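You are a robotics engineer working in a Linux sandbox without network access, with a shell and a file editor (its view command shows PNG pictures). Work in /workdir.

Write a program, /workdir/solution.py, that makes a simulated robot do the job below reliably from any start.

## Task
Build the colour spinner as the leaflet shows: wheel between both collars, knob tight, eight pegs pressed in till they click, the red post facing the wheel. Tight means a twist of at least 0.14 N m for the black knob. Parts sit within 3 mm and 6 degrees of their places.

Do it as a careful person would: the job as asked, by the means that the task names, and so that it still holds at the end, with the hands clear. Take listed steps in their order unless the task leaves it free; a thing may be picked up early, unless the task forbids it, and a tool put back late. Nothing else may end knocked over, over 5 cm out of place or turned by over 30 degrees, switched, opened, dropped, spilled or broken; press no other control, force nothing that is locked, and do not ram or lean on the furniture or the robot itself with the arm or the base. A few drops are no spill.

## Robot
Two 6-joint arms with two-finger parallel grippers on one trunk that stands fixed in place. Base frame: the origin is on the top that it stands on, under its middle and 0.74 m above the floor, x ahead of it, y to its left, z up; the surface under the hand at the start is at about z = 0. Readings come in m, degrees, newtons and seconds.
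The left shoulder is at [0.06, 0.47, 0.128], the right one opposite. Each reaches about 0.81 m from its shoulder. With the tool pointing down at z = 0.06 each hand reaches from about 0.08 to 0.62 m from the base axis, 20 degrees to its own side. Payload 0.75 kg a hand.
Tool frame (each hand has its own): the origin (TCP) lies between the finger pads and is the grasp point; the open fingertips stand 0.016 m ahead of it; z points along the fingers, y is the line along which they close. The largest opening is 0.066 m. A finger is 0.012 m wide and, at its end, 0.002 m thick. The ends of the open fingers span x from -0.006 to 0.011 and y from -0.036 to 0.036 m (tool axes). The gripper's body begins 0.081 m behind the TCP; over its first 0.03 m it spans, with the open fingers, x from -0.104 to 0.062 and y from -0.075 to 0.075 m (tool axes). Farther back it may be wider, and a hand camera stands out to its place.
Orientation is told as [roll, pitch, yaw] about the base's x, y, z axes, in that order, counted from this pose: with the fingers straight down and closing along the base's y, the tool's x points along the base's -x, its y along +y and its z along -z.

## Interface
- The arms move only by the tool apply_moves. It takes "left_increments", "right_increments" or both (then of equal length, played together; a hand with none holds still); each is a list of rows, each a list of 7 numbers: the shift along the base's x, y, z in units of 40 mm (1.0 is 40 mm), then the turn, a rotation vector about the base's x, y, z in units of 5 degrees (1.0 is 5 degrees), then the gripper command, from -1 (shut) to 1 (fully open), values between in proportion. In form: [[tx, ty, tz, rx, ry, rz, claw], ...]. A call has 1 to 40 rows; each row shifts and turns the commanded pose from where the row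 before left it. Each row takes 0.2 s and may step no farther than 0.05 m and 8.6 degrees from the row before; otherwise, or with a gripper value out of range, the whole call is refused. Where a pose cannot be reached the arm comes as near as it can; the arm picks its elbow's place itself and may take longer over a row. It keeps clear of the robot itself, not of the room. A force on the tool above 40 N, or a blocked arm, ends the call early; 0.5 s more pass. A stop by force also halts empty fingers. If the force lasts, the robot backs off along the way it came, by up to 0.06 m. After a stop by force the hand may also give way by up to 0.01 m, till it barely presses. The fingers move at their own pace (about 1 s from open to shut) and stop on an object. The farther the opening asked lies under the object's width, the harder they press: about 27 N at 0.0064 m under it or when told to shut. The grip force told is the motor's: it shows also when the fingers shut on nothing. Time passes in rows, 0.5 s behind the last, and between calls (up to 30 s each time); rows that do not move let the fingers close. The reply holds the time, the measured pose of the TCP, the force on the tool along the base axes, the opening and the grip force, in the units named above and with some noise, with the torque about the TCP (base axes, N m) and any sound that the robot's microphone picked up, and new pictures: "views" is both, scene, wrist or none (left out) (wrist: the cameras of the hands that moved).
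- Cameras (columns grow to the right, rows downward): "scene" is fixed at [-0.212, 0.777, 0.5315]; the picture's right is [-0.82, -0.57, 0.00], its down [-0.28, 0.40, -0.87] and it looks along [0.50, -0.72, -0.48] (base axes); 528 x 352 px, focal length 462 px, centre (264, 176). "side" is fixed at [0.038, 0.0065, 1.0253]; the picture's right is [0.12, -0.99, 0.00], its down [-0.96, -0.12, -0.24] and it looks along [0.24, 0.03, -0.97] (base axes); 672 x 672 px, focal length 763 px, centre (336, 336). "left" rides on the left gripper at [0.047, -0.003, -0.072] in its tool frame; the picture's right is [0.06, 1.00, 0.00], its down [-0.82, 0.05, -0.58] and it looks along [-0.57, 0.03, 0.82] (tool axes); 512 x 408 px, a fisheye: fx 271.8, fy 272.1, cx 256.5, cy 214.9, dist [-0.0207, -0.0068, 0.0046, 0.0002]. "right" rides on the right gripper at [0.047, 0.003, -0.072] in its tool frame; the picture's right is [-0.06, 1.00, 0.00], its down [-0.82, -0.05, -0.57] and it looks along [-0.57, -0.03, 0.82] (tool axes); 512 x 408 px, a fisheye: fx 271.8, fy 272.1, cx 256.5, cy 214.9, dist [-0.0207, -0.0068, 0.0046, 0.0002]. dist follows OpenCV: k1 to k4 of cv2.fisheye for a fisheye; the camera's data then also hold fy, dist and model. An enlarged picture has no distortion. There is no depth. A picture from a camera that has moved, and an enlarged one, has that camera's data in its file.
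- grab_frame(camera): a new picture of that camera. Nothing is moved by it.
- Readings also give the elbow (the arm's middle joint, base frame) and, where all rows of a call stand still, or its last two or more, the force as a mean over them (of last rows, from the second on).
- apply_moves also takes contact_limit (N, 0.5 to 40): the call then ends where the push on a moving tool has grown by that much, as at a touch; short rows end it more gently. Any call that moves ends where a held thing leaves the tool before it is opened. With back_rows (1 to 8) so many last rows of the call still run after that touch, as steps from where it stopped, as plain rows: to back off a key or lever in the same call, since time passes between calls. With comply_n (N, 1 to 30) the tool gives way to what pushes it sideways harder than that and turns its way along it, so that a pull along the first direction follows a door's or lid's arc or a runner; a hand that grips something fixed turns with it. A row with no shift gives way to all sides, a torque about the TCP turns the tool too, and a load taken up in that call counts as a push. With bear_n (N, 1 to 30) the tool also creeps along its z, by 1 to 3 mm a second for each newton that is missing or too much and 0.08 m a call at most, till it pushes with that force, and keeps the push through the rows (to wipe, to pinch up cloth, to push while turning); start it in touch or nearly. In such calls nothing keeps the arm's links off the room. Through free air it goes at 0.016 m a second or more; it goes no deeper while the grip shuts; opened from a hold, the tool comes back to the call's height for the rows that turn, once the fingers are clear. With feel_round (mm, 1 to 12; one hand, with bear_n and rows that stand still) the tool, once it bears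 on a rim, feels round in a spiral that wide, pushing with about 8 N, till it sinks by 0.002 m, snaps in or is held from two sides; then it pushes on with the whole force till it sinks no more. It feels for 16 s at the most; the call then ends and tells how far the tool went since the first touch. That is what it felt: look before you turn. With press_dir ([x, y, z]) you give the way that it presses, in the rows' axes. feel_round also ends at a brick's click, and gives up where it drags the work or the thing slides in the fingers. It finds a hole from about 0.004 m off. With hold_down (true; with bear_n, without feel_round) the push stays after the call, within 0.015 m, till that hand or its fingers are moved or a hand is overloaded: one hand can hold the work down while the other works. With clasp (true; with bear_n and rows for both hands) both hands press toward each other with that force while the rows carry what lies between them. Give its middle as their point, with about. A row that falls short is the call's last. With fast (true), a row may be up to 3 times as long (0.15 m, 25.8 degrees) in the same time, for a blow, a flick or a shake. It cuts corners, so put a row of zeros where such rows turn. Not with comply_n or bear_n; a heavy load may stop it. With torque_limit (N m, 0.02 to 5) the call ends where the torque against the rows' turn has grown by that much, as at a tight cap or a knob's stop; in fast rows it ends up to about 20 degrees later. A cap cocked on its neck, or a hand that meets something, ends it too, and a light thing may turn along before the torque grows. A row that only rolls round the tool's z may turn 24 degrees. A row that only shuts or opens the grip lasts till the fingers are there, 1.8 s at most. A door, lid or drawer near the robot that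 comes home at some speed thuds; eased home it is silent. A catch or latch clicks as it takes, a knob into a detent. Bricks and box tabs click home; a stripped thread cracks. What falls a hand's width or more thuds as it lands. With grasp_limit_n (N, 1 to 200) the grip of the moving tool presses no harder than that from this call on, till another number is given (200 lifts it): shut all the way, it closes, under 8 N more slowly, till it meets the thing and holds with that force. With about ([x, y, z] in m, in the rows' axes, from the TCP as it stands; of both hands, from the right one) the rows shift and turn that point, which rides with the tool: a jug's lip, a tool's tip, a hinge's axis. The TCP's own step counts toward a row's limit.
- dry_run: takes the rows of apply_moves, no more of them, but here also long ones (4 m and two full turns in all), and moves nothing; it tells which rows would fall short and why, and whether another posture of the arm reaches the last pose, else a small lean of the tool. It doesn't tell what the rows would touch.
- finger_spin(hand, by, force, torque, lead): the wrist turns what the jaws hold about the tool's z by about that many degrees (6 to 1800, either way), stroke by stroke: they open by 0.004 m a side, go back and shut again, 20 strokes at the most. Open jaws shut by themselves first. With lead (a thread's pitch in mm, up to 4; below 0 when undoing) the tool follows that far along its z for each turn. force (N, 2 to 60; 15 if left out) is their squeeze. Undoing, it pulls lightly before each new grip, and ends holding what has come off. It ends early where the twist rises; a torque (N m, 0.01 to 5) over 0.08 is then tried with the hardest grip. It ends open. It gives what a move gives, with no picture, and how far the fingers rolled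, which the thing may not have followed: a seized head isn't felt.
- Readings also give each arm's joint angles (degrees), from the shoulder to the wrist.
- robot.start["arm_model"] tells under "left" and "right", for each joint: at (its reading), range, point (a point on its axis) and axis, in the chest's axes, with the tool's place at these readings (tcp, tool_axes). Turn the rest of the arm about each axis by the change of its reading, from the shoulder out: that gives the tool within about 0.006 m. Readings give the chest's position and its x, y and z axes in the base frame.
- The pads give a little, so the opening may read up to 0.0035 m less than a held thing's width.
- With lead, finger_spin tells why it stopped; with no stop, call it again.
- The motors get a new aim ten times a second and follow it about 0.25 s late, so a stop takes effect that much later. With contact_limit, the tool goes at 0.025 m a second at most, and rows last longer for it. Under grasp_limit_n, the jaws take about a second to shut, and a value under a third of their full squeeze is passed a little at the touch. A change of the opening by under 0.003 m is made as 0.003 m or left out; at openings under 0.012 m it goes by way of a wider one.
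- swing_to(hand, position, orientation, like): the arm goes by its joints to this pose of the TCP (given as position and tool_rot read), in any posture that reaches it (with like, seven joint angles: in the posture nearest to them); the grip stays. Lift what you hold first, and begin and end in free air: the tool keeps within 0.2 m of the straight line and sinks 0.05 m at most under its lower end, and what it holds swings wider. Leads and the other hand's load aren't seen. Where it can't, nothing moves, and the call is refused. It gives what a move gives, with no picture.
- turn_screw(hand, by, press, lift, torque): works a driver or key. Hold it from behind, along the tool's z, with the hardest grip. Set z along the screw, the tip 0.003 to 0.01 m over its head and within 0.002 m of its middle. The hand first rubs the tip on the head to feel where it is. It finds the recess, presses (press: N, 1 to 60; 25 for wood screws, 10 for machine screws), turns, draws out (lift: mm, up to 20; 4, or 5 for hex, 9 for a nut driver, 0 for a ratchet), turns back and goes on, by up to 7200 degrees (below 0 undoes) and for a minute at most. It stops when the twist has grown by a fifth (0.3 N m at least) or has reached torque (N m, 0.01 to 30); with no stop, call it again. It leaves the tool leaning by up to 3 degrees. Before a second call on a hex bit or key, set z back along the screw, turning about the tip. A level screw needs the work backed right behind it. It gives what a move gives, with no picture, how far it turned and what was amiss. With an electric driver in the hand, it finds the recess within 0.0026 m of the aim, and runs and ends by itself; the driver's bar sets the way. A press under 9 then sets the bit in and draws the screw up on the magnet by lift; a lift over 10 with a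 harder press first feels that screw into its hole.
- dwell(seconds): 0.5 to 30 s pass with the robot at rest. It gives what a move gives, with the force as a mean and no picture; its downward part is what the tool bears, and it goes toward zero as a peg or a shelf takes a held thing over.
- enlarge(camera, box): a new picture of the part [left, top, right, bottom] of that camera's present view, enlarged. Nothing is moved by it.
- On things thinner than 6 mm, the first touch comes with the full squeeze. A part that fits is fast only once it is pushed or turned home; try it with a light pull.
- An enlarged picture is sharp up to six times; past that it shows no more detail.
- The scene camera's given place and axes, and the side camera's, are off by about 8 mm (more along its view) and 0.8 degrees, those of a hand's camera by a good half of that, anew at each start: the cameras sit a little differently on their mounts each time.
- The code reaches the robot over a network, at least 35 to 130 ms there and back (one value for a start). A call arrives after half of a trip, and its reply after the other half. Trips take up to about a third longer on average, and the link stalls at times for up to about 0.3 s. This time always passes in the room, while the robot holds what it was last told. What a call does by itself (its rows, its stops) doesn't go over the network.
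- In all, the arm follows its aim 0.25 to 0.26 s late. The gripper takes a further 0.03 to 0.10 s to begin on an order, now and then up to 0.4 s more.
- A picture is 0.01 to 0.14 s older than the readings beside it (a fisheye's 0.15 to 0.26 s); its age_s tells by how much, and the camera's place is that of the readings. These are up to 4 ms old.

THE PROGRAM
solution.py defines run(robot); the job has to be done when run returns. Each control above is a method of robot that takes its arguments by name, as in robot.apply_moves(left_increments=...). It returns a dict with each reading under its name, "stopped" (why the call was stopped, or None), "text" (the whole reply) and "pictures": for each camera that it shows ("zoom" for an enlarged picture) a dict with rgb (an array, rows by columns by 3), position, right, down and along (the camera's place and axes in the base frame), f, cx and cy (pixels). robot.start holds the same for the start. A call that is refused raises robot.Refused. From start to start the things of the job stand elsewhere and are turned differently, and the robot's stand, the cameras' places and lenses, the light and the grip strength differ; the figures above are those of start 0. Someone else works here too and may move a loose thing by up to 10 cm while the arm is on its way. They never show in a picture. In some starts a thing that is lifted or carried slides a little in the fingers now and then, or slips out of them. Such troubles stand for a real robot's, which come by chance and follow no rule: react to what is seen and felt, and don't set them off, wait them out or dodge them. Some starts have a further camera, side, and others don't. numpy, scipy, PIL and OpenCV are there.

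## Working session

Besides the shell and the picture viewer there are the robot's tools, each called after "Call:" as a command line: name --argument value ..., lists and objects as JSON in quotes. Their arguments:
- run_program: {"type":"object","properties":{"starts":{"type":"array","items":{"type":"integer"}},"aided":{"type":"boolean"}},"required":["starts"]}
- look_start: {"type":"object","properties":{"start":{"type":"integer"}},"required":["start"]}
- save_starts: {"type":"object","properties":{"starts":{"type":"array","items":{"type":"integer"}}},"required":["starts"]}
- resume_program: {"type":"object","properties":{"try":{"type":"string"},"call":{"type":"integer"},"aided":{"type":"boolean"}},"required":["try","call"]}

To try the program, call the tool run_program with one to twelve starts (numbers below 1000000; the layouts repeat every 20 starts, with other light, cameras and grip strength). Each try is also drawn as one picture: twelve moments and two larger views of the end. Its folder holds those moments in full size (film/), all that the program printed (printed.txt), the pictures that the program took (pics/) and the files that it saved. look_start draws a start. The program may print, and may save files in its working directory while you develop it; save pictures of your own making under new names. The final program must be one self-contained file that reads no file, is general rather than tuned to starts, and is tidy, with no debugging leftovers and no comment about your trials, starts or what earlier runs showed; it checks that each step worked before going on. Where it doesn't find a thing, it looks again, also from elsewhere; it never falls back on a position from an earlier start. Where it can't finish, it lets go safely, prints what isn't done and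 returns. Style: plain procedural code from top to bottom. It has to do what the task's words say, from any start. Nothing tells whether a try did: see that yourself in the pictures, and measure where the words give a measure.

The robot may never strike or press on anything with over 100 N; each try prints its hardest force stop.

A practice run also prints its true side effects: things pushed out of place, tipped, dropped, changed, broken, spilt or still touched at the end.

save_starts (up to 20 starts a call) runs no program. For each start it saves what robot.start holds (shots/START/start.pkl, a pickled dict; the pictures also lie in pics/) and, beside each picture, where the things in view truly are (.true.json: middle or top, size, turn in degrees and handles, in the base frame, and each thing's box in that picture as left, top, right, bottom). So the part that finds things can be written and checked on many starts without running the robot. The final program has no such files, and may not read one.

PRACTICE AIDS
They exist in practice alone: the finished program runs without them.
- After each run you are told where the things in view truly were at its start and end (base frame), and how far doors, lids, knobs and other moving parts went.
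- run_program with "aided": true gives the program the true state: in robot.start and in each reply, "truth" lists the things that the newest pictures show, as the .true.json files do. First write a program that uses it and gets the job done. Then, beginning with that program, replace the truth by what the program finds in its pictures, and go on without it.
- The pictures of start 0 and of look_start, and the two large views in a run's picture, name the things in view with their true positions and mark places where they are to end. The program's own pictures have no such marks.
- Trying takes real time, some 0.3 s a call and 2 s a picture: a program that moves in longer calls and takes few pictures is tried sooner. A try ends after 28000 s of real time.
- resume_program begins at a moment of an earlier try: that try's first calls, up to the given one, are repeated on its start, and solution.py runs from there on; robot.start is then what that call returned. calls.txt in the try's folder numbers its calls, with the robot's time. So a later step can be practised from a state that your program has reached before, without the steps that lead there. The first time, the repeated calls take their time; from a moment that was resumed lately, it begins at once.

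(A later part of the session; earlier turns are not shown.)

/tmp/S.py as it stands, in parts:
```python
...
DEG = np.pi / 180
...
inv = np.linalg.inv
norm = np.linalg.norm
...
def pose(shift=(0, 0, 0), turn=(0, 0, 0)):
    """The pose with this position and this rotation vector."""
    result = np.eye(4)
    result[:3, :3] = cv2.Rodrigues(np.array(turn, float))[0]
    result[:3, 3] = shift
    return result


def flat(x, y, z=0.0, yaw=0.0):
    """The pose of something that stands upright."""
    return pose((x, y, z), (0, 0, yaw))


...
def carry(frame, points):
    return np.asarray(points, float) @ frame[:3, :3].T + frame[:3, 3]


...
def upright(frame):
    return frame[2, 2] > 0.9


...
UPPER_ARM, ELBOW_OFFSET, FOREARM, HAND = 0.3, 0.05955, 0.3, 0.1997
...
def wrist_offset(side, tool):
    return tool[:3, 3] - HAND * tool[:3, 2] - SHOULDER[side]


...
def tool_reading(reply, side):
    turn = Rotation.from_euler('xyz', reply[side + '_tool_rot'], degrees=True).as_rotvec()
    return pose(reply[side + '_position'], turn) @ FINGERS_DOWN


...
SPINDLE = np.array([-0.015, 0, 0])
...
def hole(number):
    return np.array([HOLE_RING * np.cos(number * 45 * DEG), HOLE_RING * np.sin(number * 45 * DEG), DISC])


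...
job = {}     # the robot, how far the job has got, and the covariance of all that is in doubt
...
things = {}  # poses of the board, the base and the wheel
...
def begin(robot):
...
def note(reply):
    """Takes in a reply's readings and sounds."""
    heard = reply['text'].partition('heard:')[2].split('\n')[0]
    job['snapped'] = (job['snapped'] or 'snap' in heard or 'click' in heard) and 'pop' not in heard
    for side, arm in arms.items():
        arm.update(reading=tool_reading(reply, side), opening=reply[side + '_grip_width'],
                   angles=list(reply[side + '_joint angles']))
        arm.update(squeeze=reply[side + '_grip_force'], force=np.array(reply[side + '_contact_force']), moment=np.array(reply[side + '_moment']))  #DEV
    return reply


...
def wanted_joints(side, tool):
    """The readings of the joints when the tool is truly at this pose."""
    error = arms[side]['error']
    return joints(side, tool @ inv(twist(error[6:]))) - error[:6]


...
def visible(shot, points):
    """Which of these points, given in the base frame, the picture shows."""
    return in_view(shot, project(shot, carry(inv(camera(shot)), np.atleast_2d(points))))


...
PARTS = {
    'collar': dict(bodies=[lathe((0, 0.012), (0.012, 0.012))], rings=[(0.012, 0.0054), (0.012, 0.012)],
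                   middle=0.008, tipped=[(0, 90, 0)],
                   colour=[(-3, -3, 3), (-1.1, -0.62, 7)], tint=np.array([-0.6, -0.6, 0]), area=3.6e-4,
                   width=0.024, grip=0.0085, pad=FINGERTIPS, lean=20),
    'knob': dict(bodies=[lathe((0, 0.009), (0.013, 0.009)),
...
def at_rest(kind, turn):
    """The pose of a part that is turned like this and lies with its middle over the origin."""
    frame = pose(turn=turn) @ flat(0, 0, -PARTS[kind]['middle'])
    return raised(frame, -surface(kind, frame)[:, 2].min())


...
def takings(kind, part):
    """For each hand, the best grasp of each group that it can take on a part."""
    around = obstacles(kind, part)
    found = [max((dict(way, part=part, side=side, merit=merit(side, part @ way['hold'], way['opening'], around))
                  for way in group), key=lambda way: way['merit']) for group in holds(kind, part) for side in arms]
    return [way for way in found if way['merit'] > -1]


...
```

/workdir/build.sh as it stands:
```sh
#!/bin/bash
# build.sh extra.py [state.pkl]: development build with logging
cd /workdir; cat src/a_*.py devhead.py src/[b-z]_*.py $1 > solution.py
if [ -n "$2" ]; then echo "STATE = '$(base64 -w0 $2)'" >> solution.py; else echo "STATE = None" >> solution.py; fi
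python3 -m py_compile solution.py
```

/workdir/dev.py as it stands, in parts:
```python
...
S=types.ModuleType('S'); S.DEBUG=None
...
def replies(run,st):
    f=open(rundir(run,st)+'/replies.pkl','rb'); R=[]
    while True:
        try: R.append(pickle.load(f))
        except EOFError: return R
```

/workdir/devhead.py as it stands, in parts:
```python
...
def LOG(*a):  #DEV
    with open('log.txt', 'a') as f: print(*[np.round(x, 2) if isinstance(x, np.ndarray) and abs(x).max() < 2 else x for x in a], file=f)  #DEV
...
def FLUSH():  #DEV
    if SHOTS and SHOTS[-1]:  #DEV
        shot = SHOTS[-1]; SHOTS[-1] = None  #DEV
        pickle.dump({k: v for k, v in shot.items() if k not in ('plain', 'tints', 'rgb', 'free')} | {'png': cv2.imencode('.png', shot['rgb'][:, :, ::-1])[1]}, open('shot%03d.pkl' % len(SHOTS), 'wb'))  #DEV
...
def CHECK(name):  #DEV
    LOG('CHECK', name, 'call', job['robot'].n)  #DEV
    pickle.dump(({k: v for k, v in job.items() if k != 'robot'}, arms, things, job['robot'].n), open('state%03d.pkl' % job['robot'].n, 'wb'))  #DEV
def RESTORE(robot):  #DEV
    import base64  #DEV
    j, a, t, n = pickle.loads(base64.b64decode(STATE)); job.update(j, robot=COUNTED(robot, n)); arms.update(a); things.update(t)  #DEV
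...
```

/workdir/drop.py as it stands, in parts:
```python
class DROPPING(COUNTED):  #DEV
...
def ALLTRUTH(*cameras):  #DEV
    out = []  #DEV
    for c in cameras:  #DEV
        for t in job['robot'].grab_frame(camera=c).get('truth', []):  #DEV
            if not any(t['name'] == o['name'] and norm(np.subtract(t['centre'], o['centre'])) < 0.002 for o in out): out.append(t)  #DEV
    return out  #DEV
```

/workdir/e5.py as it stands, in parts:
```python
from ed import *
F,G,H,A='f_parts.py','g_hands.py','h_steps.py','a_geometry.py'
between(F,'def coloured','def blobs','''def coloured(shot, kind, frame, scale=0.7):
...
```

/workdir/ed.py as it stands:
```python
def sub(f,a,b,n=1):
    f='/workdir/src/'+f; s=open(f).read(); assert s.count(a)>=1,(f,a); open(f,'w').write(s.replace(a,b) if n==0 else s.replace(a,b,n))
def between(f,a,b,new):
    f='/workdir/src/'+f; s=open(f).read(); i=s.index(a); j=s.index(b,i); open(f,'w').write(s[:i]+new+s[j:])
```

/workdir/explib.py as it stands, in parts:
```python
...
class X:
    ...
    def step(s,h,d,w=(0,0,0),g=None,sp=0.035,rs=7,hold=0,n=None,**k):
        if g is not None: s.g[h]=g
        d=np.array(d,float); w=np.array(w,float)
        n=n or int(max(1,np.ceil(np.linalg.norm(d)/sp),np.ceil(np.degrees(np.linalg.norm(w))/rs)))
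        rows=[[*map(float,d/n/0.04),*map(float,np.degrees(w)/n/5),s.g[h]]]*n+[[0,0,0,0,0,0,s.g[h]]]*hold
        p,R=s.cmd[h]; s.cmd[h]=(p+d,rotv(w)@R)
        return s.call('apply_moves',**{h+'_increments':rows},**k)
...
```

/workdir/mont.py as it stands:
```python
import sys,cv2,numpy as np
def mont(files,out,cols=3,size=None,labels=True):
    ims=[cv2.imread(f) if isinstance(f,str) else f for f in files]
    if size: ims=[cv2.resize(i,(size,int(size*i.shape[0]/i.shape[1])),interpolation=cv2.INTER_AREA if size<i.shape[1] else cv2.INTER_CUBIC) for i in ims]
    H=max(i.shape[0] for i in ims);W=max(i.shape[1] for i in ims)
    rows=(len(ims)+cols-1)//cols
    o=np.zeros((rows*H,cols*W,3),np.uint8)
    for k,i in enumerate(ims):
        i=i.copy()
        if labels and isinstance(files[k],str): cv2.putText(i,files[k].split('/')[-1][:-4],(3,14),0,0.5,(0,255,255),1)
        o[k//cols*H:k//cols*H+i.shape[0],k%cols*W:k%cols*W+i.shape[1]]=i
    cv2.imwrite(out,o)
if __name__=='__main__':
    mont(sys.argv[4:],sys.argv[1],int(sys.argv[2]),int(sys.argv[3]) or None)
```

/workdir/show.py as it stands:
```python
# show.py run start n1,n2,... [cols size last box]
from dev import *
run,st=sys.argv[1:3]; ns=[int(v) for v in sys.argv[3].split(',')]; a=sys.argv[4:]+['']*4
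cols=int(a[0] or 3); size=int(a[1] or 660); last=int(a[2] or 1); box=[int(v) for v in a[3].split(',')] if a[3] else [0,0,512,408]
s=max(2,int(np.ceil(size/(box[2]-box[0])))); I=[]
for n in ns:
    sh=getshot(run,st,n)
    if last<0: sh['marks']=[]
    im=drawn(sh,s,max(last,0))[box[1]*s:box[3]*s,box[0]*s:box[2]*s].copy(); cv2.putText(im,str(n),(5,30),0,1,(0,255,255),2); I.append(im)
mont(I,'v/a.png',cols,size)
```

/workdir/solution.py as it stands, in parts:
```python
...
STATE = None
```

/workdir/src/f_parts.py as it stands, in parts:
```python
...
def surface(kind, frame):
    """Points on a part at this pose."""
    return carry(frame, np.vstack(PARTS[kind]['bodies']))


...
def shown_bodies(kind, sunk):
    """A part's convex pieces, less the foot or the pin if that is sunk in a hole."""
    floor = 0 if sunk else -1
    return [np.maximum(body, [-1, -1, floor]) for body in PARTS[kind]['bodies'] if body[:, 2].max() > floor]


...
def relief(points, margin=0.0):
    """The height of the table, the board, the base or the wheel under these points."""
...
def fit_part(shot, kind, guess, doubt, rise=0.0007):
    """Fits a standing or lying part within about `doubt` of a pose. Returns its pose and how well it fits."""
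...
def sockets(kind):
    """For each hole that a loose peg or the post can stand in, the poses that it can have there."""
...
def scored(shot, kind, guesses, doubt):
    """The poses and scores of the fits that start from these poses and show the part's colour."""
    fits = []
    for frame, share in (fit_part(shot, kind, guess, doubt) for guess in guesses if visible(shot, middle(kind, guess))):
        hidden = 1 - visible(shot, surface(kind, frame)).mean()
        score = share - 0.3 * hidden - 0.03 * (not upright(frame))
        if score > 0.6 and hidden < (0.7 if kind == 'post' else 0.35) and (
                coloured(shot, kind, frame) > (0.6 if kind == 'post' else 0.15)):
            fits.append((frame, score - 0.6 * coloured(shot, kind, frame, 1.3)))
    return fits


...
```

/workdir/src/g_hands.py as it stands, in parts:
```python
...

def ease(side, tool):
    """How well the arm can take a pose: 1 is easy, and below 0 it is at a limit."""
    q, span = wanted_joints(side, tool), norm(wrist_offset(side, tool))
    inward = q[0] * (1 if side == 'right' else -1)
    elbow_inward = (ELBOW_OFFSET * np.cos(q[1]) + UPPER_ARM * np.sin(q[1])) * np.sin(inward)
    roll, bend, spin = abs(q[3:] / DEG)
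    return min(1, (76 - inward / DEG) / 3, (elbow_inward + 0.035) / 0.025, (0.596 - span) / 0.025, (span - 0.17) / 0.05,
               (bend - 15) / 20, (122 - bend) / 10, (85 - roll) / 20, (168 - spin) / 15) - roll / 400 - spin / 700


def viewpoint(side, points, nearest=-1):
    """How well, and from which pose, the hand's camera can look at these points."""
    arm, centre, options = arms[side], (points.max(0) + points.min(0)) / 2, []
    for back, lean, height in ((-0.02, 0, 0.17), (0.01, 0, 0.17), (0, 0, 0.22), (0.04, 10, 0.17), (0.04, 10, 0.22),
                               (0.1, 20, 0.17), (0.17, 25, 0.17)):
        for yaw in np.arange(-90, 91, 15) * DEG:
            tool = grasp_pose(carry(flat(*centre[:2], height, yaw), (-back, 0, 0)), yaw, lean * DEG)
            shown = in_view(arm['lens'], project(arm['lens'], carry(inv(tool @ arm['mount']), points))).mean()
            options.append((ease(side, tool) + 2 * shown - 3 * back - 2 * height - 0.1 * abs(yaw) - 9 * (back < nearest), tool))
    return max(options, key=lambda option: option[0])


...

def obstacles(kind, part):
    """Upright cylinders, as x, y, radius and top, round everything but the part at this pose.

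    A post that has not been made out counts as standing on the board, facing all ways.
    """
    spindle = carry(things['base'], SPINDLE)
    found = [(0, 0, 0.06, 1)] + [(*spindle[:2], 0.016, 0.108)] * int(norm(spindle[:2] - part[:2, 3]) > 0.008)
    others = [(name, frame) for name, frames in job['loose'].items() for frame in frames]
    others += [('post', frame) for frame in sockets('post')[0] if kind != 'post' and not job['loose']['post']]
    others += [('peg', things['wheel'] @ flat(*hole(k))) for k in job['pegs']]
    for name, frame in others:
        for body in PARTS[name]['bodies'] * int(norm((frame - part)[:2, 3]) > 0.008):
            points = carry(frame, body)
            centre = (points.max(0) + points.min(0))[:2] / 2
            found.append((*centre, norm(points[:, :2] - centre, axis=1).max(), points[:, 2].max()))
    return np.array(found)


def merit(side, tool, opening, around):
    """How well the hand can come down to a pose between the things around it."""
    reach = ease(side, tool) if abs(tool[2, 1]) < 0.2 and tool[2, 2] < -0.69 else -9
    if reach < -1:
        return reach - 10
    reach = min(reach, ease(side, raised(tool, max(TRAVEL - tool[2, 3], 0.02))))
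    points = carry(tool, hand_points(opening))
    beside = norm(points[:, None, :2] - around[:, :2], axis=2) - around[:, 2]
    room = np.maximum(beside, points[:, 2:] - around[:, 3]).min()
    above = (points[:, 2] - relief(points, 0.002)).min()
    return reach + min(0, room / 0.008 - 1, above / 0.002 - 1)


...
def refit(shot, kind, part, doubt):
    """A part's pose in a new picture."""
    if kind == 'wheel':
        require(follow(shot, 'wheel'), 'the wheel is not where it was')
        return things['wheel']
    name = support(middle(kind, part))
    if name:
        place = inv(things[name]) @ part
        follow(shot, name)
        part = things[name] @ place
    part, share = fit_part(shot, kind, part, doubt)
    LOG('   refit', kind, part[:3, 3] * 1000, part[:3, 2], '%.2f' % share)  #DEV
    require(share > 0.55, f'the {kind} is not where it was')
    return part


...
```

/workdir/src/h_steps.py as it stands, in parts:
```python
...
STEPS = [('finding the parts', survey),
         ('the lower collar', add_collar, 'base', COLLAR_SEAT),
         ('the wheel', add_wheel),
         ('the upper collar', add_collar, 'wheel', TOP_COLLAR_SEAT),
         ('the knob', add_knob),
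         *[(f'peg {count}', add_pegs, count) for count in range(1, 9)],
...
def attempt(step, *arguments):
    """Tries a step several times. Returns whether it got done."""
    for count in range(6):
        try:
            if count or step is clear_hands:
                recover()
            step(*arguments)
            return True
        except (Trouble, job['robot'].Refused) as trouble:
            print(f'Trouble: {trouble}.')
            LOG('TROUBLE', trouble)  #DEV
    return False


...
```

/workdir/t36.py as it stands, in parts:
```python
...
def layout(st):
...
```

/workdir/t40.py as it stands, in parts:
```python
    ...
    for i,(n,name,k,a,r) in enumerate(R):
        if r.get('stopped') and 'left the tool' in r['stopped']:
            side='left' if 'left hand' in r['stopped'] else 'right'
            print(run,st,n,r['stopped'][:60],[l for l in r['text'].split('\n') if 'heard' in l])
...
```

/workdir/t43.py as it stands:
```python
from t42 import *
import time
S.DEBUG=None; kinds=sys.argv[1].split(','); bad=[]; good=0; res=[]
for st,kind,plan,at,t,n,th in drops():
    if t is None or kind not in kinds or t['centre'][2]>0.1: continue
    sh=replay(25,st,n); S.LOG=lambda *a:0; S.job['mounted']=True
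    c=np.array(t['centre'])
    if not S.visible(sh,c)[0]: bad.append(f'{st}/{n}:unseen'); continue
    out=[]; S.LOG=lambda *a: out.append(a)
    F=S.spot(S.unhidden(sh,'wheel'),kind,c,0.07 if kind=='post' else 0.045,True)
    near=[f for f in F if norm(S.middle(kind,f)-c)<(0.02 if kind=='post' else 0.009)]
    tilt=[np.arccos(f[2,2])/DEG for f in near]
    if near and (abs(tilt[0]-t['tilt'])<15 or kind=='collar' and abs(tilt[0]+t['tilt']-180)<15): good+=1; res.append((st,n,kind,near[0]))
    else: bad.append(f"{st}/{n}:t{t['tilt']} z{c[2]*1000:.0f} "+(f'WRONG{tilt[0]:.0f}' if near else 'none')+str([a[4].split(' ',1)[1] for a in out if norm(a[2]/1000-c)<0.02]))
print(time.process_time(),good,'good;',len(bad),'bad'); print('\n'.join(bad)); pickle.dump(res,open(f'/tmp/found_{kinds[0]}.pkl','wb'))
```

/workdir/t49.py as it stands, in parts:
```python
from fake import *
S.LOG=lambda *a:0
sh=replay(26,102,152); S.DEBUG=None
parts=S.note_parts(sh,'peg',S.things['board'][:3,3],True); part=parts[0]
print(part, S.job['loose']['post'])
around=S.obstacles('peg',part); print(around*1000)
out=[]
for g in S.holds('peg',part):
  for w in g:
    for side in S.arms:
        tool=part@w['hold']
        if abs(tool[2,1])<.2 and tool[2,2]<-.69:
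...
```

```bash
cd /workdir; cat > t50.py <<'E'
from dev import *
for d in sorted(glob.glob('runs/*_start*/replies.pkl')):
    run,st=int(d[5:8]),int(d.split('start')[1].split('/')[0])
    if run==25: continue
    try: R=replies(run,st)
    except Exception as e: continue
    for i,(n,name,k,cmd,r) in enumerate(R):
        if 'left the tool' in (r.get('stopped') or ''):
            side='left' if 'left hand' in r['stopped'] else 'right'
            j=i-1
            while j>0 and (side+'_grip_force' not in R[j][4] or R[j][4][side+'_grip_force']>5): j-=1
            g=R[j+1][4]
            print(run,st,n,side,'w',g[side+'_grip_width'],'from',g[side+'_position'],'to',r[side+'_position'],'dt %.1f'%(r['clock']-g['clock']),r['stopped'][:18],[l for l in r['text'].split('\n') if 'heard' in l])
E
python3 t50.py | cut -c1-220; python3 show.py 26 101 $(grep -a "SHOT\|TROUBLE" runs/026_start101/log.txt | grep -a -B1 "knob is not" | head -1 | cut -d' ' -f2) 1 2>&1 | tail -1; cp v/a.png v/b.png;  python3 show.py 26 116 $(grep -a "SHOT\|TROUBLE" runs/026_start116/log.txt | grep -a -B1 "knob is not" | head -1 | cut -d' ' -f2) 1 2>&1 | tail -1; python3 -c "
import cv2,numpy as np
a,b=cv2.imread('v/a.png'),cv2.imread('v/b.png'); cv2.imwrite('v/a.png',np.hstack([cv2.resize(x,(800,638)) for x in (b,a)]))"
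```

```text
23 14 36 left w 0.0313 from [0.2862, 0.3089, 0.0364] to [0.2841, 0.3002, 0.1573] dt 6.6 stopped in row 4 ( []
23 4 244 right w 0.0115 from [0.285, -0.076, 0.034] to [0.2851, -0.0747, 0.0565] dt 1.8 stopped in row 6 ( []
24 14 159 right w 0.0292 from [0.2768, 0.0364, 0.1186] to [0.2922, 0.0316, 0.112] dt 4.5 stopped in row 7 ( []
24 14 170 right w 0.0295 from [0.2736, 0.0337, 0.1149] to [0.2898, 0.0245, 0.1113] dt 5.8 stopped in row 11  []
24 14 181 right w 0.0288 from [0.2754, 0.0359, 0.119] to [0.2883, 0.0332, 0.1146] dt 3.3 stopped in row 5 ( []
24 14 192 right w 0.0295 from [0.2743, 0.0341, 0.112] to [0.2871, 0.0234, 0.1113] dt 5.9 stopped in row 12  []
24 14 201 right w 0.0 from [0.2808, 0.0386, 0.1187] to [0.2808, 0.0386, 0.1187] dt 0.0 stopped in row 1 ( []
24 18 19 right w 0.0223 from [0.3274, -0.1487, 0.036] to [0.3211, 0.0929, 0.1423] dt 8.1 stopped in row 21  []
26 101 197 right w 0.0114 from [0.2767, -0.2013, 0.0336] to [0.276, -0.2012, 0.0637] dt 2.7 stopped in row 11  []
26 102 284 right w 0.0115 from [0.272, -0.1115, 0.0348] to [0.2726, -0.0859, 0.1485] dt 4.7 stopped in row 5 ( []
26 13 323 right w 0.0116 from [0.2296, -0.0636, 0.0339] to [0.2338, -0.0408, 0.1474] dt 4.9 stopped in row 5 ( []
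```

View /workdir/v/a.png

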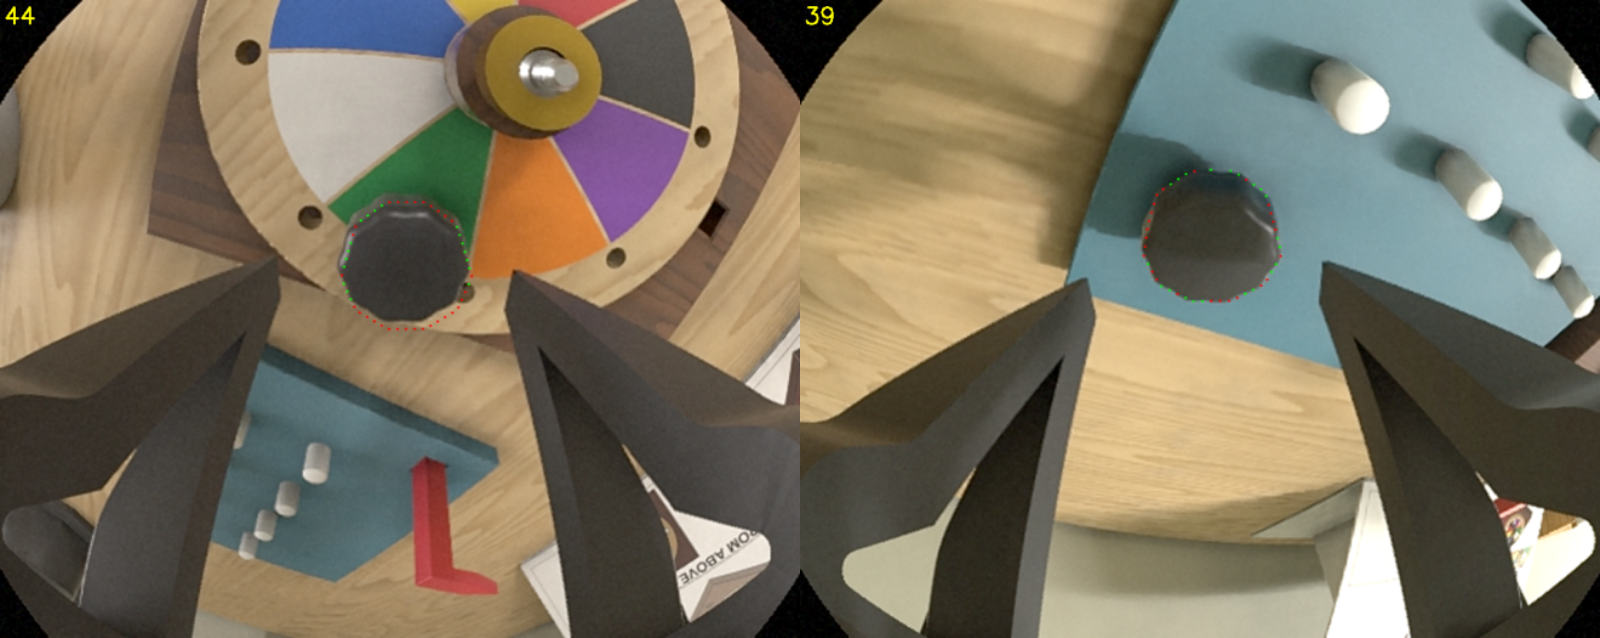

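```bash
cd /workdir; cat > e6.py <<'E'
from ed import *
between('g_hands.py','def ease(','def viewpoint(','''def ease(side, tool):
    """How well the arm can take a pose: 1 is easy, and below 0 it is at a limit.

    The elbow is kept from swinging back or outward, where there may be a wall.
    """
    q, span = wanted_joints(side, tool), norm(wrist_offset(side, tool))
    inward = q[0] * (1 if side == 'right' else -1)
    elbow = ELBOW_OFFSET * np.cos(q[1]) + UPPER_ARM * np.sin(q[1])
    roll, bend, spin = abs(q[3:] / DEG)
    margins = ((76 - inward / DEG) / 3, (elbow + 0.06) / 0.025, (elbow * np.sin(inward) + 0.035) / 0.025,
               (0.596 - span) / 0.025, (bend - 15) / 20, (122 - bend) / 10, (85 - roll) / 20, (168 - spin) / 15)
    return min(1, *margins) - roll / 400 - spin / 700


''')
sub('g_hands.py','''            options.append((ease(side, tool) + 2 * shown - 3 * back - 2 * height - 0.1 * abs(yaw) - 9 * (back < nearest), tool))
''','''            reach = ease(side, tool)
            score = min(reach, 5 * reach) + 2 * shown - 3 * back - 2 * height - 0.1 * abs(yaw)
            options.append((score - 9 * (back < nearest), tool))
''')
between('g_hands.py','def obstacles(','def merit(','''def cylinders(points):
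    """A row of upright cylinders, as x, y, radius and top, that covers a convex body."""
    corners = cv2.boxPoints(cv2.minAreaRect(np.float32(points[:, :2] * 1000))) / 1000
    short, long = sorted(corners[1:3] - corners[:2], key=norm)
    count = round(1.4 * norm(long) / norm(short))
    ticks = (np.arange(count) - (count - 1) / 2) / max(count - 1, 1) * (1 - norm(short) / norm(long))
    return [(*(corners.mean(0) + tick * long), norm(short) / 2 + 0.001, points[:, 2].max()) for tick in ticks]


def obstacles(kind, part):
    """Cylinders round the trunk, the spindle and all small parts but the one at this pose.

    A post that has not been made out counts as standing on the board, facing all ways.
    """
    spindle = carry(things['base'], SPINDLE)
    found = [(0, 0, 0.06, 1)] + [(*spindle[:2], 0.016, 0.108)] * int(norm(spindle[:2] - part[:2, 3]) > 0.008)
    others = [(name, frame) for name, frames in job['loose'].items() for frame in frames]
    others += [('post', frame) for frame in sockets('post')[0] if kind != 'post' and not job['loose']['post']]
    others += [('peg', things['wheel'] @ flat(*hole(k))) for k in job['pegs']]
    for name, frame in others:
        if norm((frame - part)[:2, 3]) > 0.008:
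            found += [each for body in shown_bodies(name, upright(frame)) for each in cylinders(carry(frame, body))]
    return np.array(found)


''')
sub('g_hands.py','''    part, share = fit_part(shot, kind, part, doubt)
''','''    part, share = max((fit_part(shot, kind, part @ flat(0, 0, 0, turn * DEG), each) for each in (doubt, 0.001)
                       for turn in ((0, 12, -12) if kind == 'knob' else (0,))), key=lambda fit: fit[1])
''')
sub('f_parts.py','''        hidden = 1 - visible(shot, surface(kind, frame)).mean()
        score = share - 0.3 * hidden - 0.03 * (not upright(frame))
''','''        points = surface(kind, frame)
        hidden = 1 - visible(shot, points).mean()
        buried = not upright(frame) and (relief(points, -0.003) - points[:, 2]).max() > 0.005
        score = share - 0.3 * hidden - 0.03 * (not upright(frame)) - 0.2 * buried
''')
E
python3 e6.py; python3 t49.py | cut -c1-220 | sed 's/np.float64//g' | tail -28 | head -20;  python3 t43.py peg | cut -c1-150
```

```text
 [ 252.39  -21.19    4.29    9.75]
 [ 253.79  -20.93    4.29    9.75]
 [ 332.42  -50.05    7.94   86.76]
 [ 339.37  -49.99    8.     86.81]
 [ 348.7   -49.85    8.     86.81]
 [ 358.03  -49.71    8.     86.81]
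 [ 367.37  -49.58    8.     86.81]
 [ 262.83  114.69    7.48   66.5 ]
 [ 265.34  167.67    7.48   66.39]
 [ 304.58  203.35    7.48   66.39]
 [ 357.56  200.84    7.48   66.51]
 [ 393.24  161.6     7.48   66.67]
 [ 390.73  108.62    7.48   66.79]
 [ 351.49   72.94    7.48   66.79]]
((0.577251031746449), 'right', None, array([ 0.06,  0.25, -0.97]), (0.9347596378179626), (5.139931151427891), np.int64(6), (2.7041628861997364))
((0.4041201352372178), 'right', None, array([ 0.06,  0.25, -0.97]), (0.7616287413087318), (5.139931151427888), np.int64(6), (2.704162886199733))
((0.06627666596442516), 'right', None, array([ 0.12,  0.48, -0.87]), (0.4335776260411248), (5.061592319386403), np.int64(6), (1.7480091679739092))
((-0.1458420152193472), 'right', None, array([ 0.12,  0.48, -0.87]), (0.22145894485735745), (5.061592319386363), np.int64(6), (1.7480091679739092))
((-0.6707287430617621), 'right', None, array([-0.,  0., -1.]), (0.9644547936335658), (-5.081003723462396), np.int64(10), (3.913072677435009))
((-0.791632413999438), 'right', None, array([ 0.17,  0.69, -0.71]), (-0.34651832326738774), (5.2719966810380035), np.int64(6), (1.1097718185358996))
20.974264017 45 good; 5 bad
0/68:t124 z48 none[]
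0/88:t0 z14 WRONG180['0.97 col 1.00']
3/51:t90 z52 none['0.69 col 1.00']
10/50:t180 z28 WRONG0['0.88 col 1.00', '0.79 col 1.00']
10/82:t91 z7 none['0.56 col 0.75']
```

```bash
cd /workdir; cat > t51.py <<'E'
# where can a lying part not be taken?
from fake import *
import t36
kind=sys.argv[1]; rng=np.random.default_rng(int(sys.argv[2])); bad=[]; N=int(sys.argv[3]); n=0; ok=[]
S.LOG=lambda *a:0
while n<N:
    st=int(rng.integers(20)); B,A,Wh,L=t36.layout(st); S.things.update(board=B,base=A,wheel=flat(*(A@S.WHEEL_SEAT)[:3,3]))
    src=L[kind][rng.integers(len(L[kind]))]; L[kind]=[f for f in L[kind] if f is not src]
    if kind=='peg': L=dict(L,peg=[],collar=[],knob=[])
    if kind=='knob': L=dict(L,collar=[])
    S.job.update(loose=L,mounted=True,pegs=list(range(7))*(kind=='peg'),bare=set(range(8)) if kind=='peg' else set())
    p=src[:3,3]+np.r_[rng.normal(0,.045,2)+[0,.02],0]; fl=float(S.relief(p)); part=flat(*p[:2],fl,rng.uniform(0,6.28))@S.at_rest(kind,np.array(PARTS[kind]['tipped'][0])*DEG)
    pts=S.surface(kind,part); ar=S.obstacles(kind,part)
    if (S.relief(pts)-pts[:,2]).max()>0.001 or (norm(pts[:,None,:2]-ar[:,:2],axis=2)-ar[:,2]).min()<-0.001: continue
    n+=1; T=S.takings(kind,part); m=max([w['merit'] for w in T],default=-9)
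    q=carry(inv(B),p)
    if m<-0.1: print(st,(p*1000).round()[:2],'board',(q*1000).round()[:2],'floor %.0f'%(fl*1000),part[:2,2],'%.2f'%m,flush=True)
    ok.append(m)
print(np.percentile(ok,[5,10,25,50]),np.mean(np.array(ok)<-0.1))
E
(python3 t51.py peg 1 250 > /tmp/o1 2>&1 & python3 t51.py collar 1 200 > /tmp/o2 2>&1; wait); cut -c1-150 /tmp/o1 | tail -30; cut -c1-150 /tmp/o2 | tail -30
```

```text
fingers right [ 4.94  2.63 -5.07] 1.0
14 [ 195. -153.] board [-80. -95.] floor 0 [-0.17  0.99] -9.00
2 [ 323. -258.] board [125.  33.] floor 0 [0.7  0.72] -9.00
11 [314.   0.] board [-133.   24.] floor 0 [-0.8 -0.6] -0.55
17 [157.  93.] board [-229. -118.] floor 0 [0.76 0.65] -9.00
12 [ 183. -190.] board [ 57. -99.] floor 0 [-0.75  0.67] -9.00
0 [306.  -6.] board [-127.   16.] floor 0 [-0.89 -0.45] -9.00
8 [233.  -1.] board [-132.  -57.] floor 0 [0.83 0.56] -9.00
1 [212. -15.] board [-119.  -71.] floor 0 [-0.99  0.15] -9.00
10 [  72. -325.] board [  92. -218.] floor 0 [-0.29  0.96] -0.39
5 [143. -93.] board [ -28. -100.] floor 0 [-0.76  0.65] -9.00
6 [282.  16.] board [-149.   -8.] floor 24 [ 0.91 -0.41] -0.63
18 [187. -92.] board [ -41. -103.] floor 0 [-0.78  0.62] -0.35
16 [ 192. -149.] board [ 16. -98.] floor 0 [0.26 0.96] -0.66
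[-0.22  0.85  0.94  0.97] 0.052
fingers right [ 4.94  2.63 -5.07] 1.0
4 [ 317. -221.] board [88. 27.] floor 14 [ 0.93 -0.38] -0.48
9 [324. -68.] board [-65.  34.] floor 14 [0.56 0.83] -0.12
3 [374. -99.] board [-30.  94.] floor 0 [-0.93  0.37] -9.00
4 [311. -70.] board [-63.  21.] floor 14 [-0.62  0.78] -0.35
19 [390. -71.] board [-62. 100.] floor 0 [-0.88  0.47] -0.29
3 [376. -60.] board [-69.  98.] floor 0 [-0.92  0.39] -9.00
6 [ 305. -150.] board [17. 15.] floor 14 [0.91 0.42] -0.20
7 [322. -65.] board [-64.  44.] floor 14 [ 0.94 -0.34] -0.17
13 [ 228. -172.] board [ 39. -62.] floor 14 [-0.54  0.84] -0.12
17 [ 380. -151.] board [ 19. 101.] floor 0 [0.71 0.71] -0.33
16 [281. -40.] board [-93.  -9.] floor 14 [0.26 0.96] -0.21
2 [ 385. -134.] board [ 1. 95.] floor 0 [-0.93  0.36] -9.00
[-0.13  0.14  0.71  0.92] 0.06
```

```bash
cd /workdir; cat drop.py > x11.py; cat >> x11.py <<'E'


plain_pick = pick
def pick(kind, way):
    R = job['robot']; n = COUNT.setdefault(kind, 0)
    if RNG.random() < CHANCE[kind] and n < MOST[kind] and (kind != 'peg' or len(job['pegs']) >= 6):
        R.plan = 11 + int(RNG.integers(0, 13)); COUNT[kind] += 1
    plain_pick(kind, way)
plain_recover = recover
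def recover():
    job['robot'].plan = None
    plain_recover()
    for t in ALLTRUTH('scene', 'right'):
        if t['tilt'] > 5 and 'leaflet' not in t['name']: LOG('   FALLEN', t['name'], t['centre'], t['yaw'], t['tilt'])
def run(robot):
    global RNG, CHANCE, MOST, COUNT
    begin(robot); job['robot'] = DROPPING(robot); COUNT = {}
    RNG = np.random.default_rng(int(abs(robot.start['left_position'][0]) * 1e6 + robot.start['pictures']['left']['rgb'].sum()))
    CHANCE = dict(collar=0.6, wheel=0.4, knob=0.6, peg=0.7, post=0.7); MOST = dict(collar=2, wheel=1, knob=1, peg=3, post=1)
    if STATE: RESTORE(robot); job['robot'] = DROPPING(robot, job['robot'].n)
    CHECK(job['done'])
    while job['done'] < len(STEPS):
        if not attempt(*STEPS[job['done']][1:]):
            print('FAILED', STEPS[job['done']][0]); LOG('FAILED', STEPS[job['done']][0]); attempt(clear_hands)
            if job['done'] < 3: break
            if job['done'] == 3: job['done'] = 4
            if 5 <= job['done'] < 12: job['done'] = 12
        job.update(done=job['done'] + 1, left_at=None, upset=False)
        CHECK(job['done'])
    attempt(clear_hands)
    FLUSH()
E
sed -i 's/for count in range(6):/for count in range(6):/' src/h_steps.py; cp x11.py /tmp/x11.py; cat >> x11.py <<'E'
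def attempt(step, *arguments):
    lost = 0
    for count in range(8):
        try:
            if count or step is clear_hands:
                recover()
            step(*arguments)
            return True
        except (Trouble, job['robot'].Refused) as trouble:
            LOG('TROUBLE', trouble)
            lost += 'no loose' in str(trouble)
            if lost == 2: break
    return False
E
./build.sh x11.py
```

```text
(no output)
```

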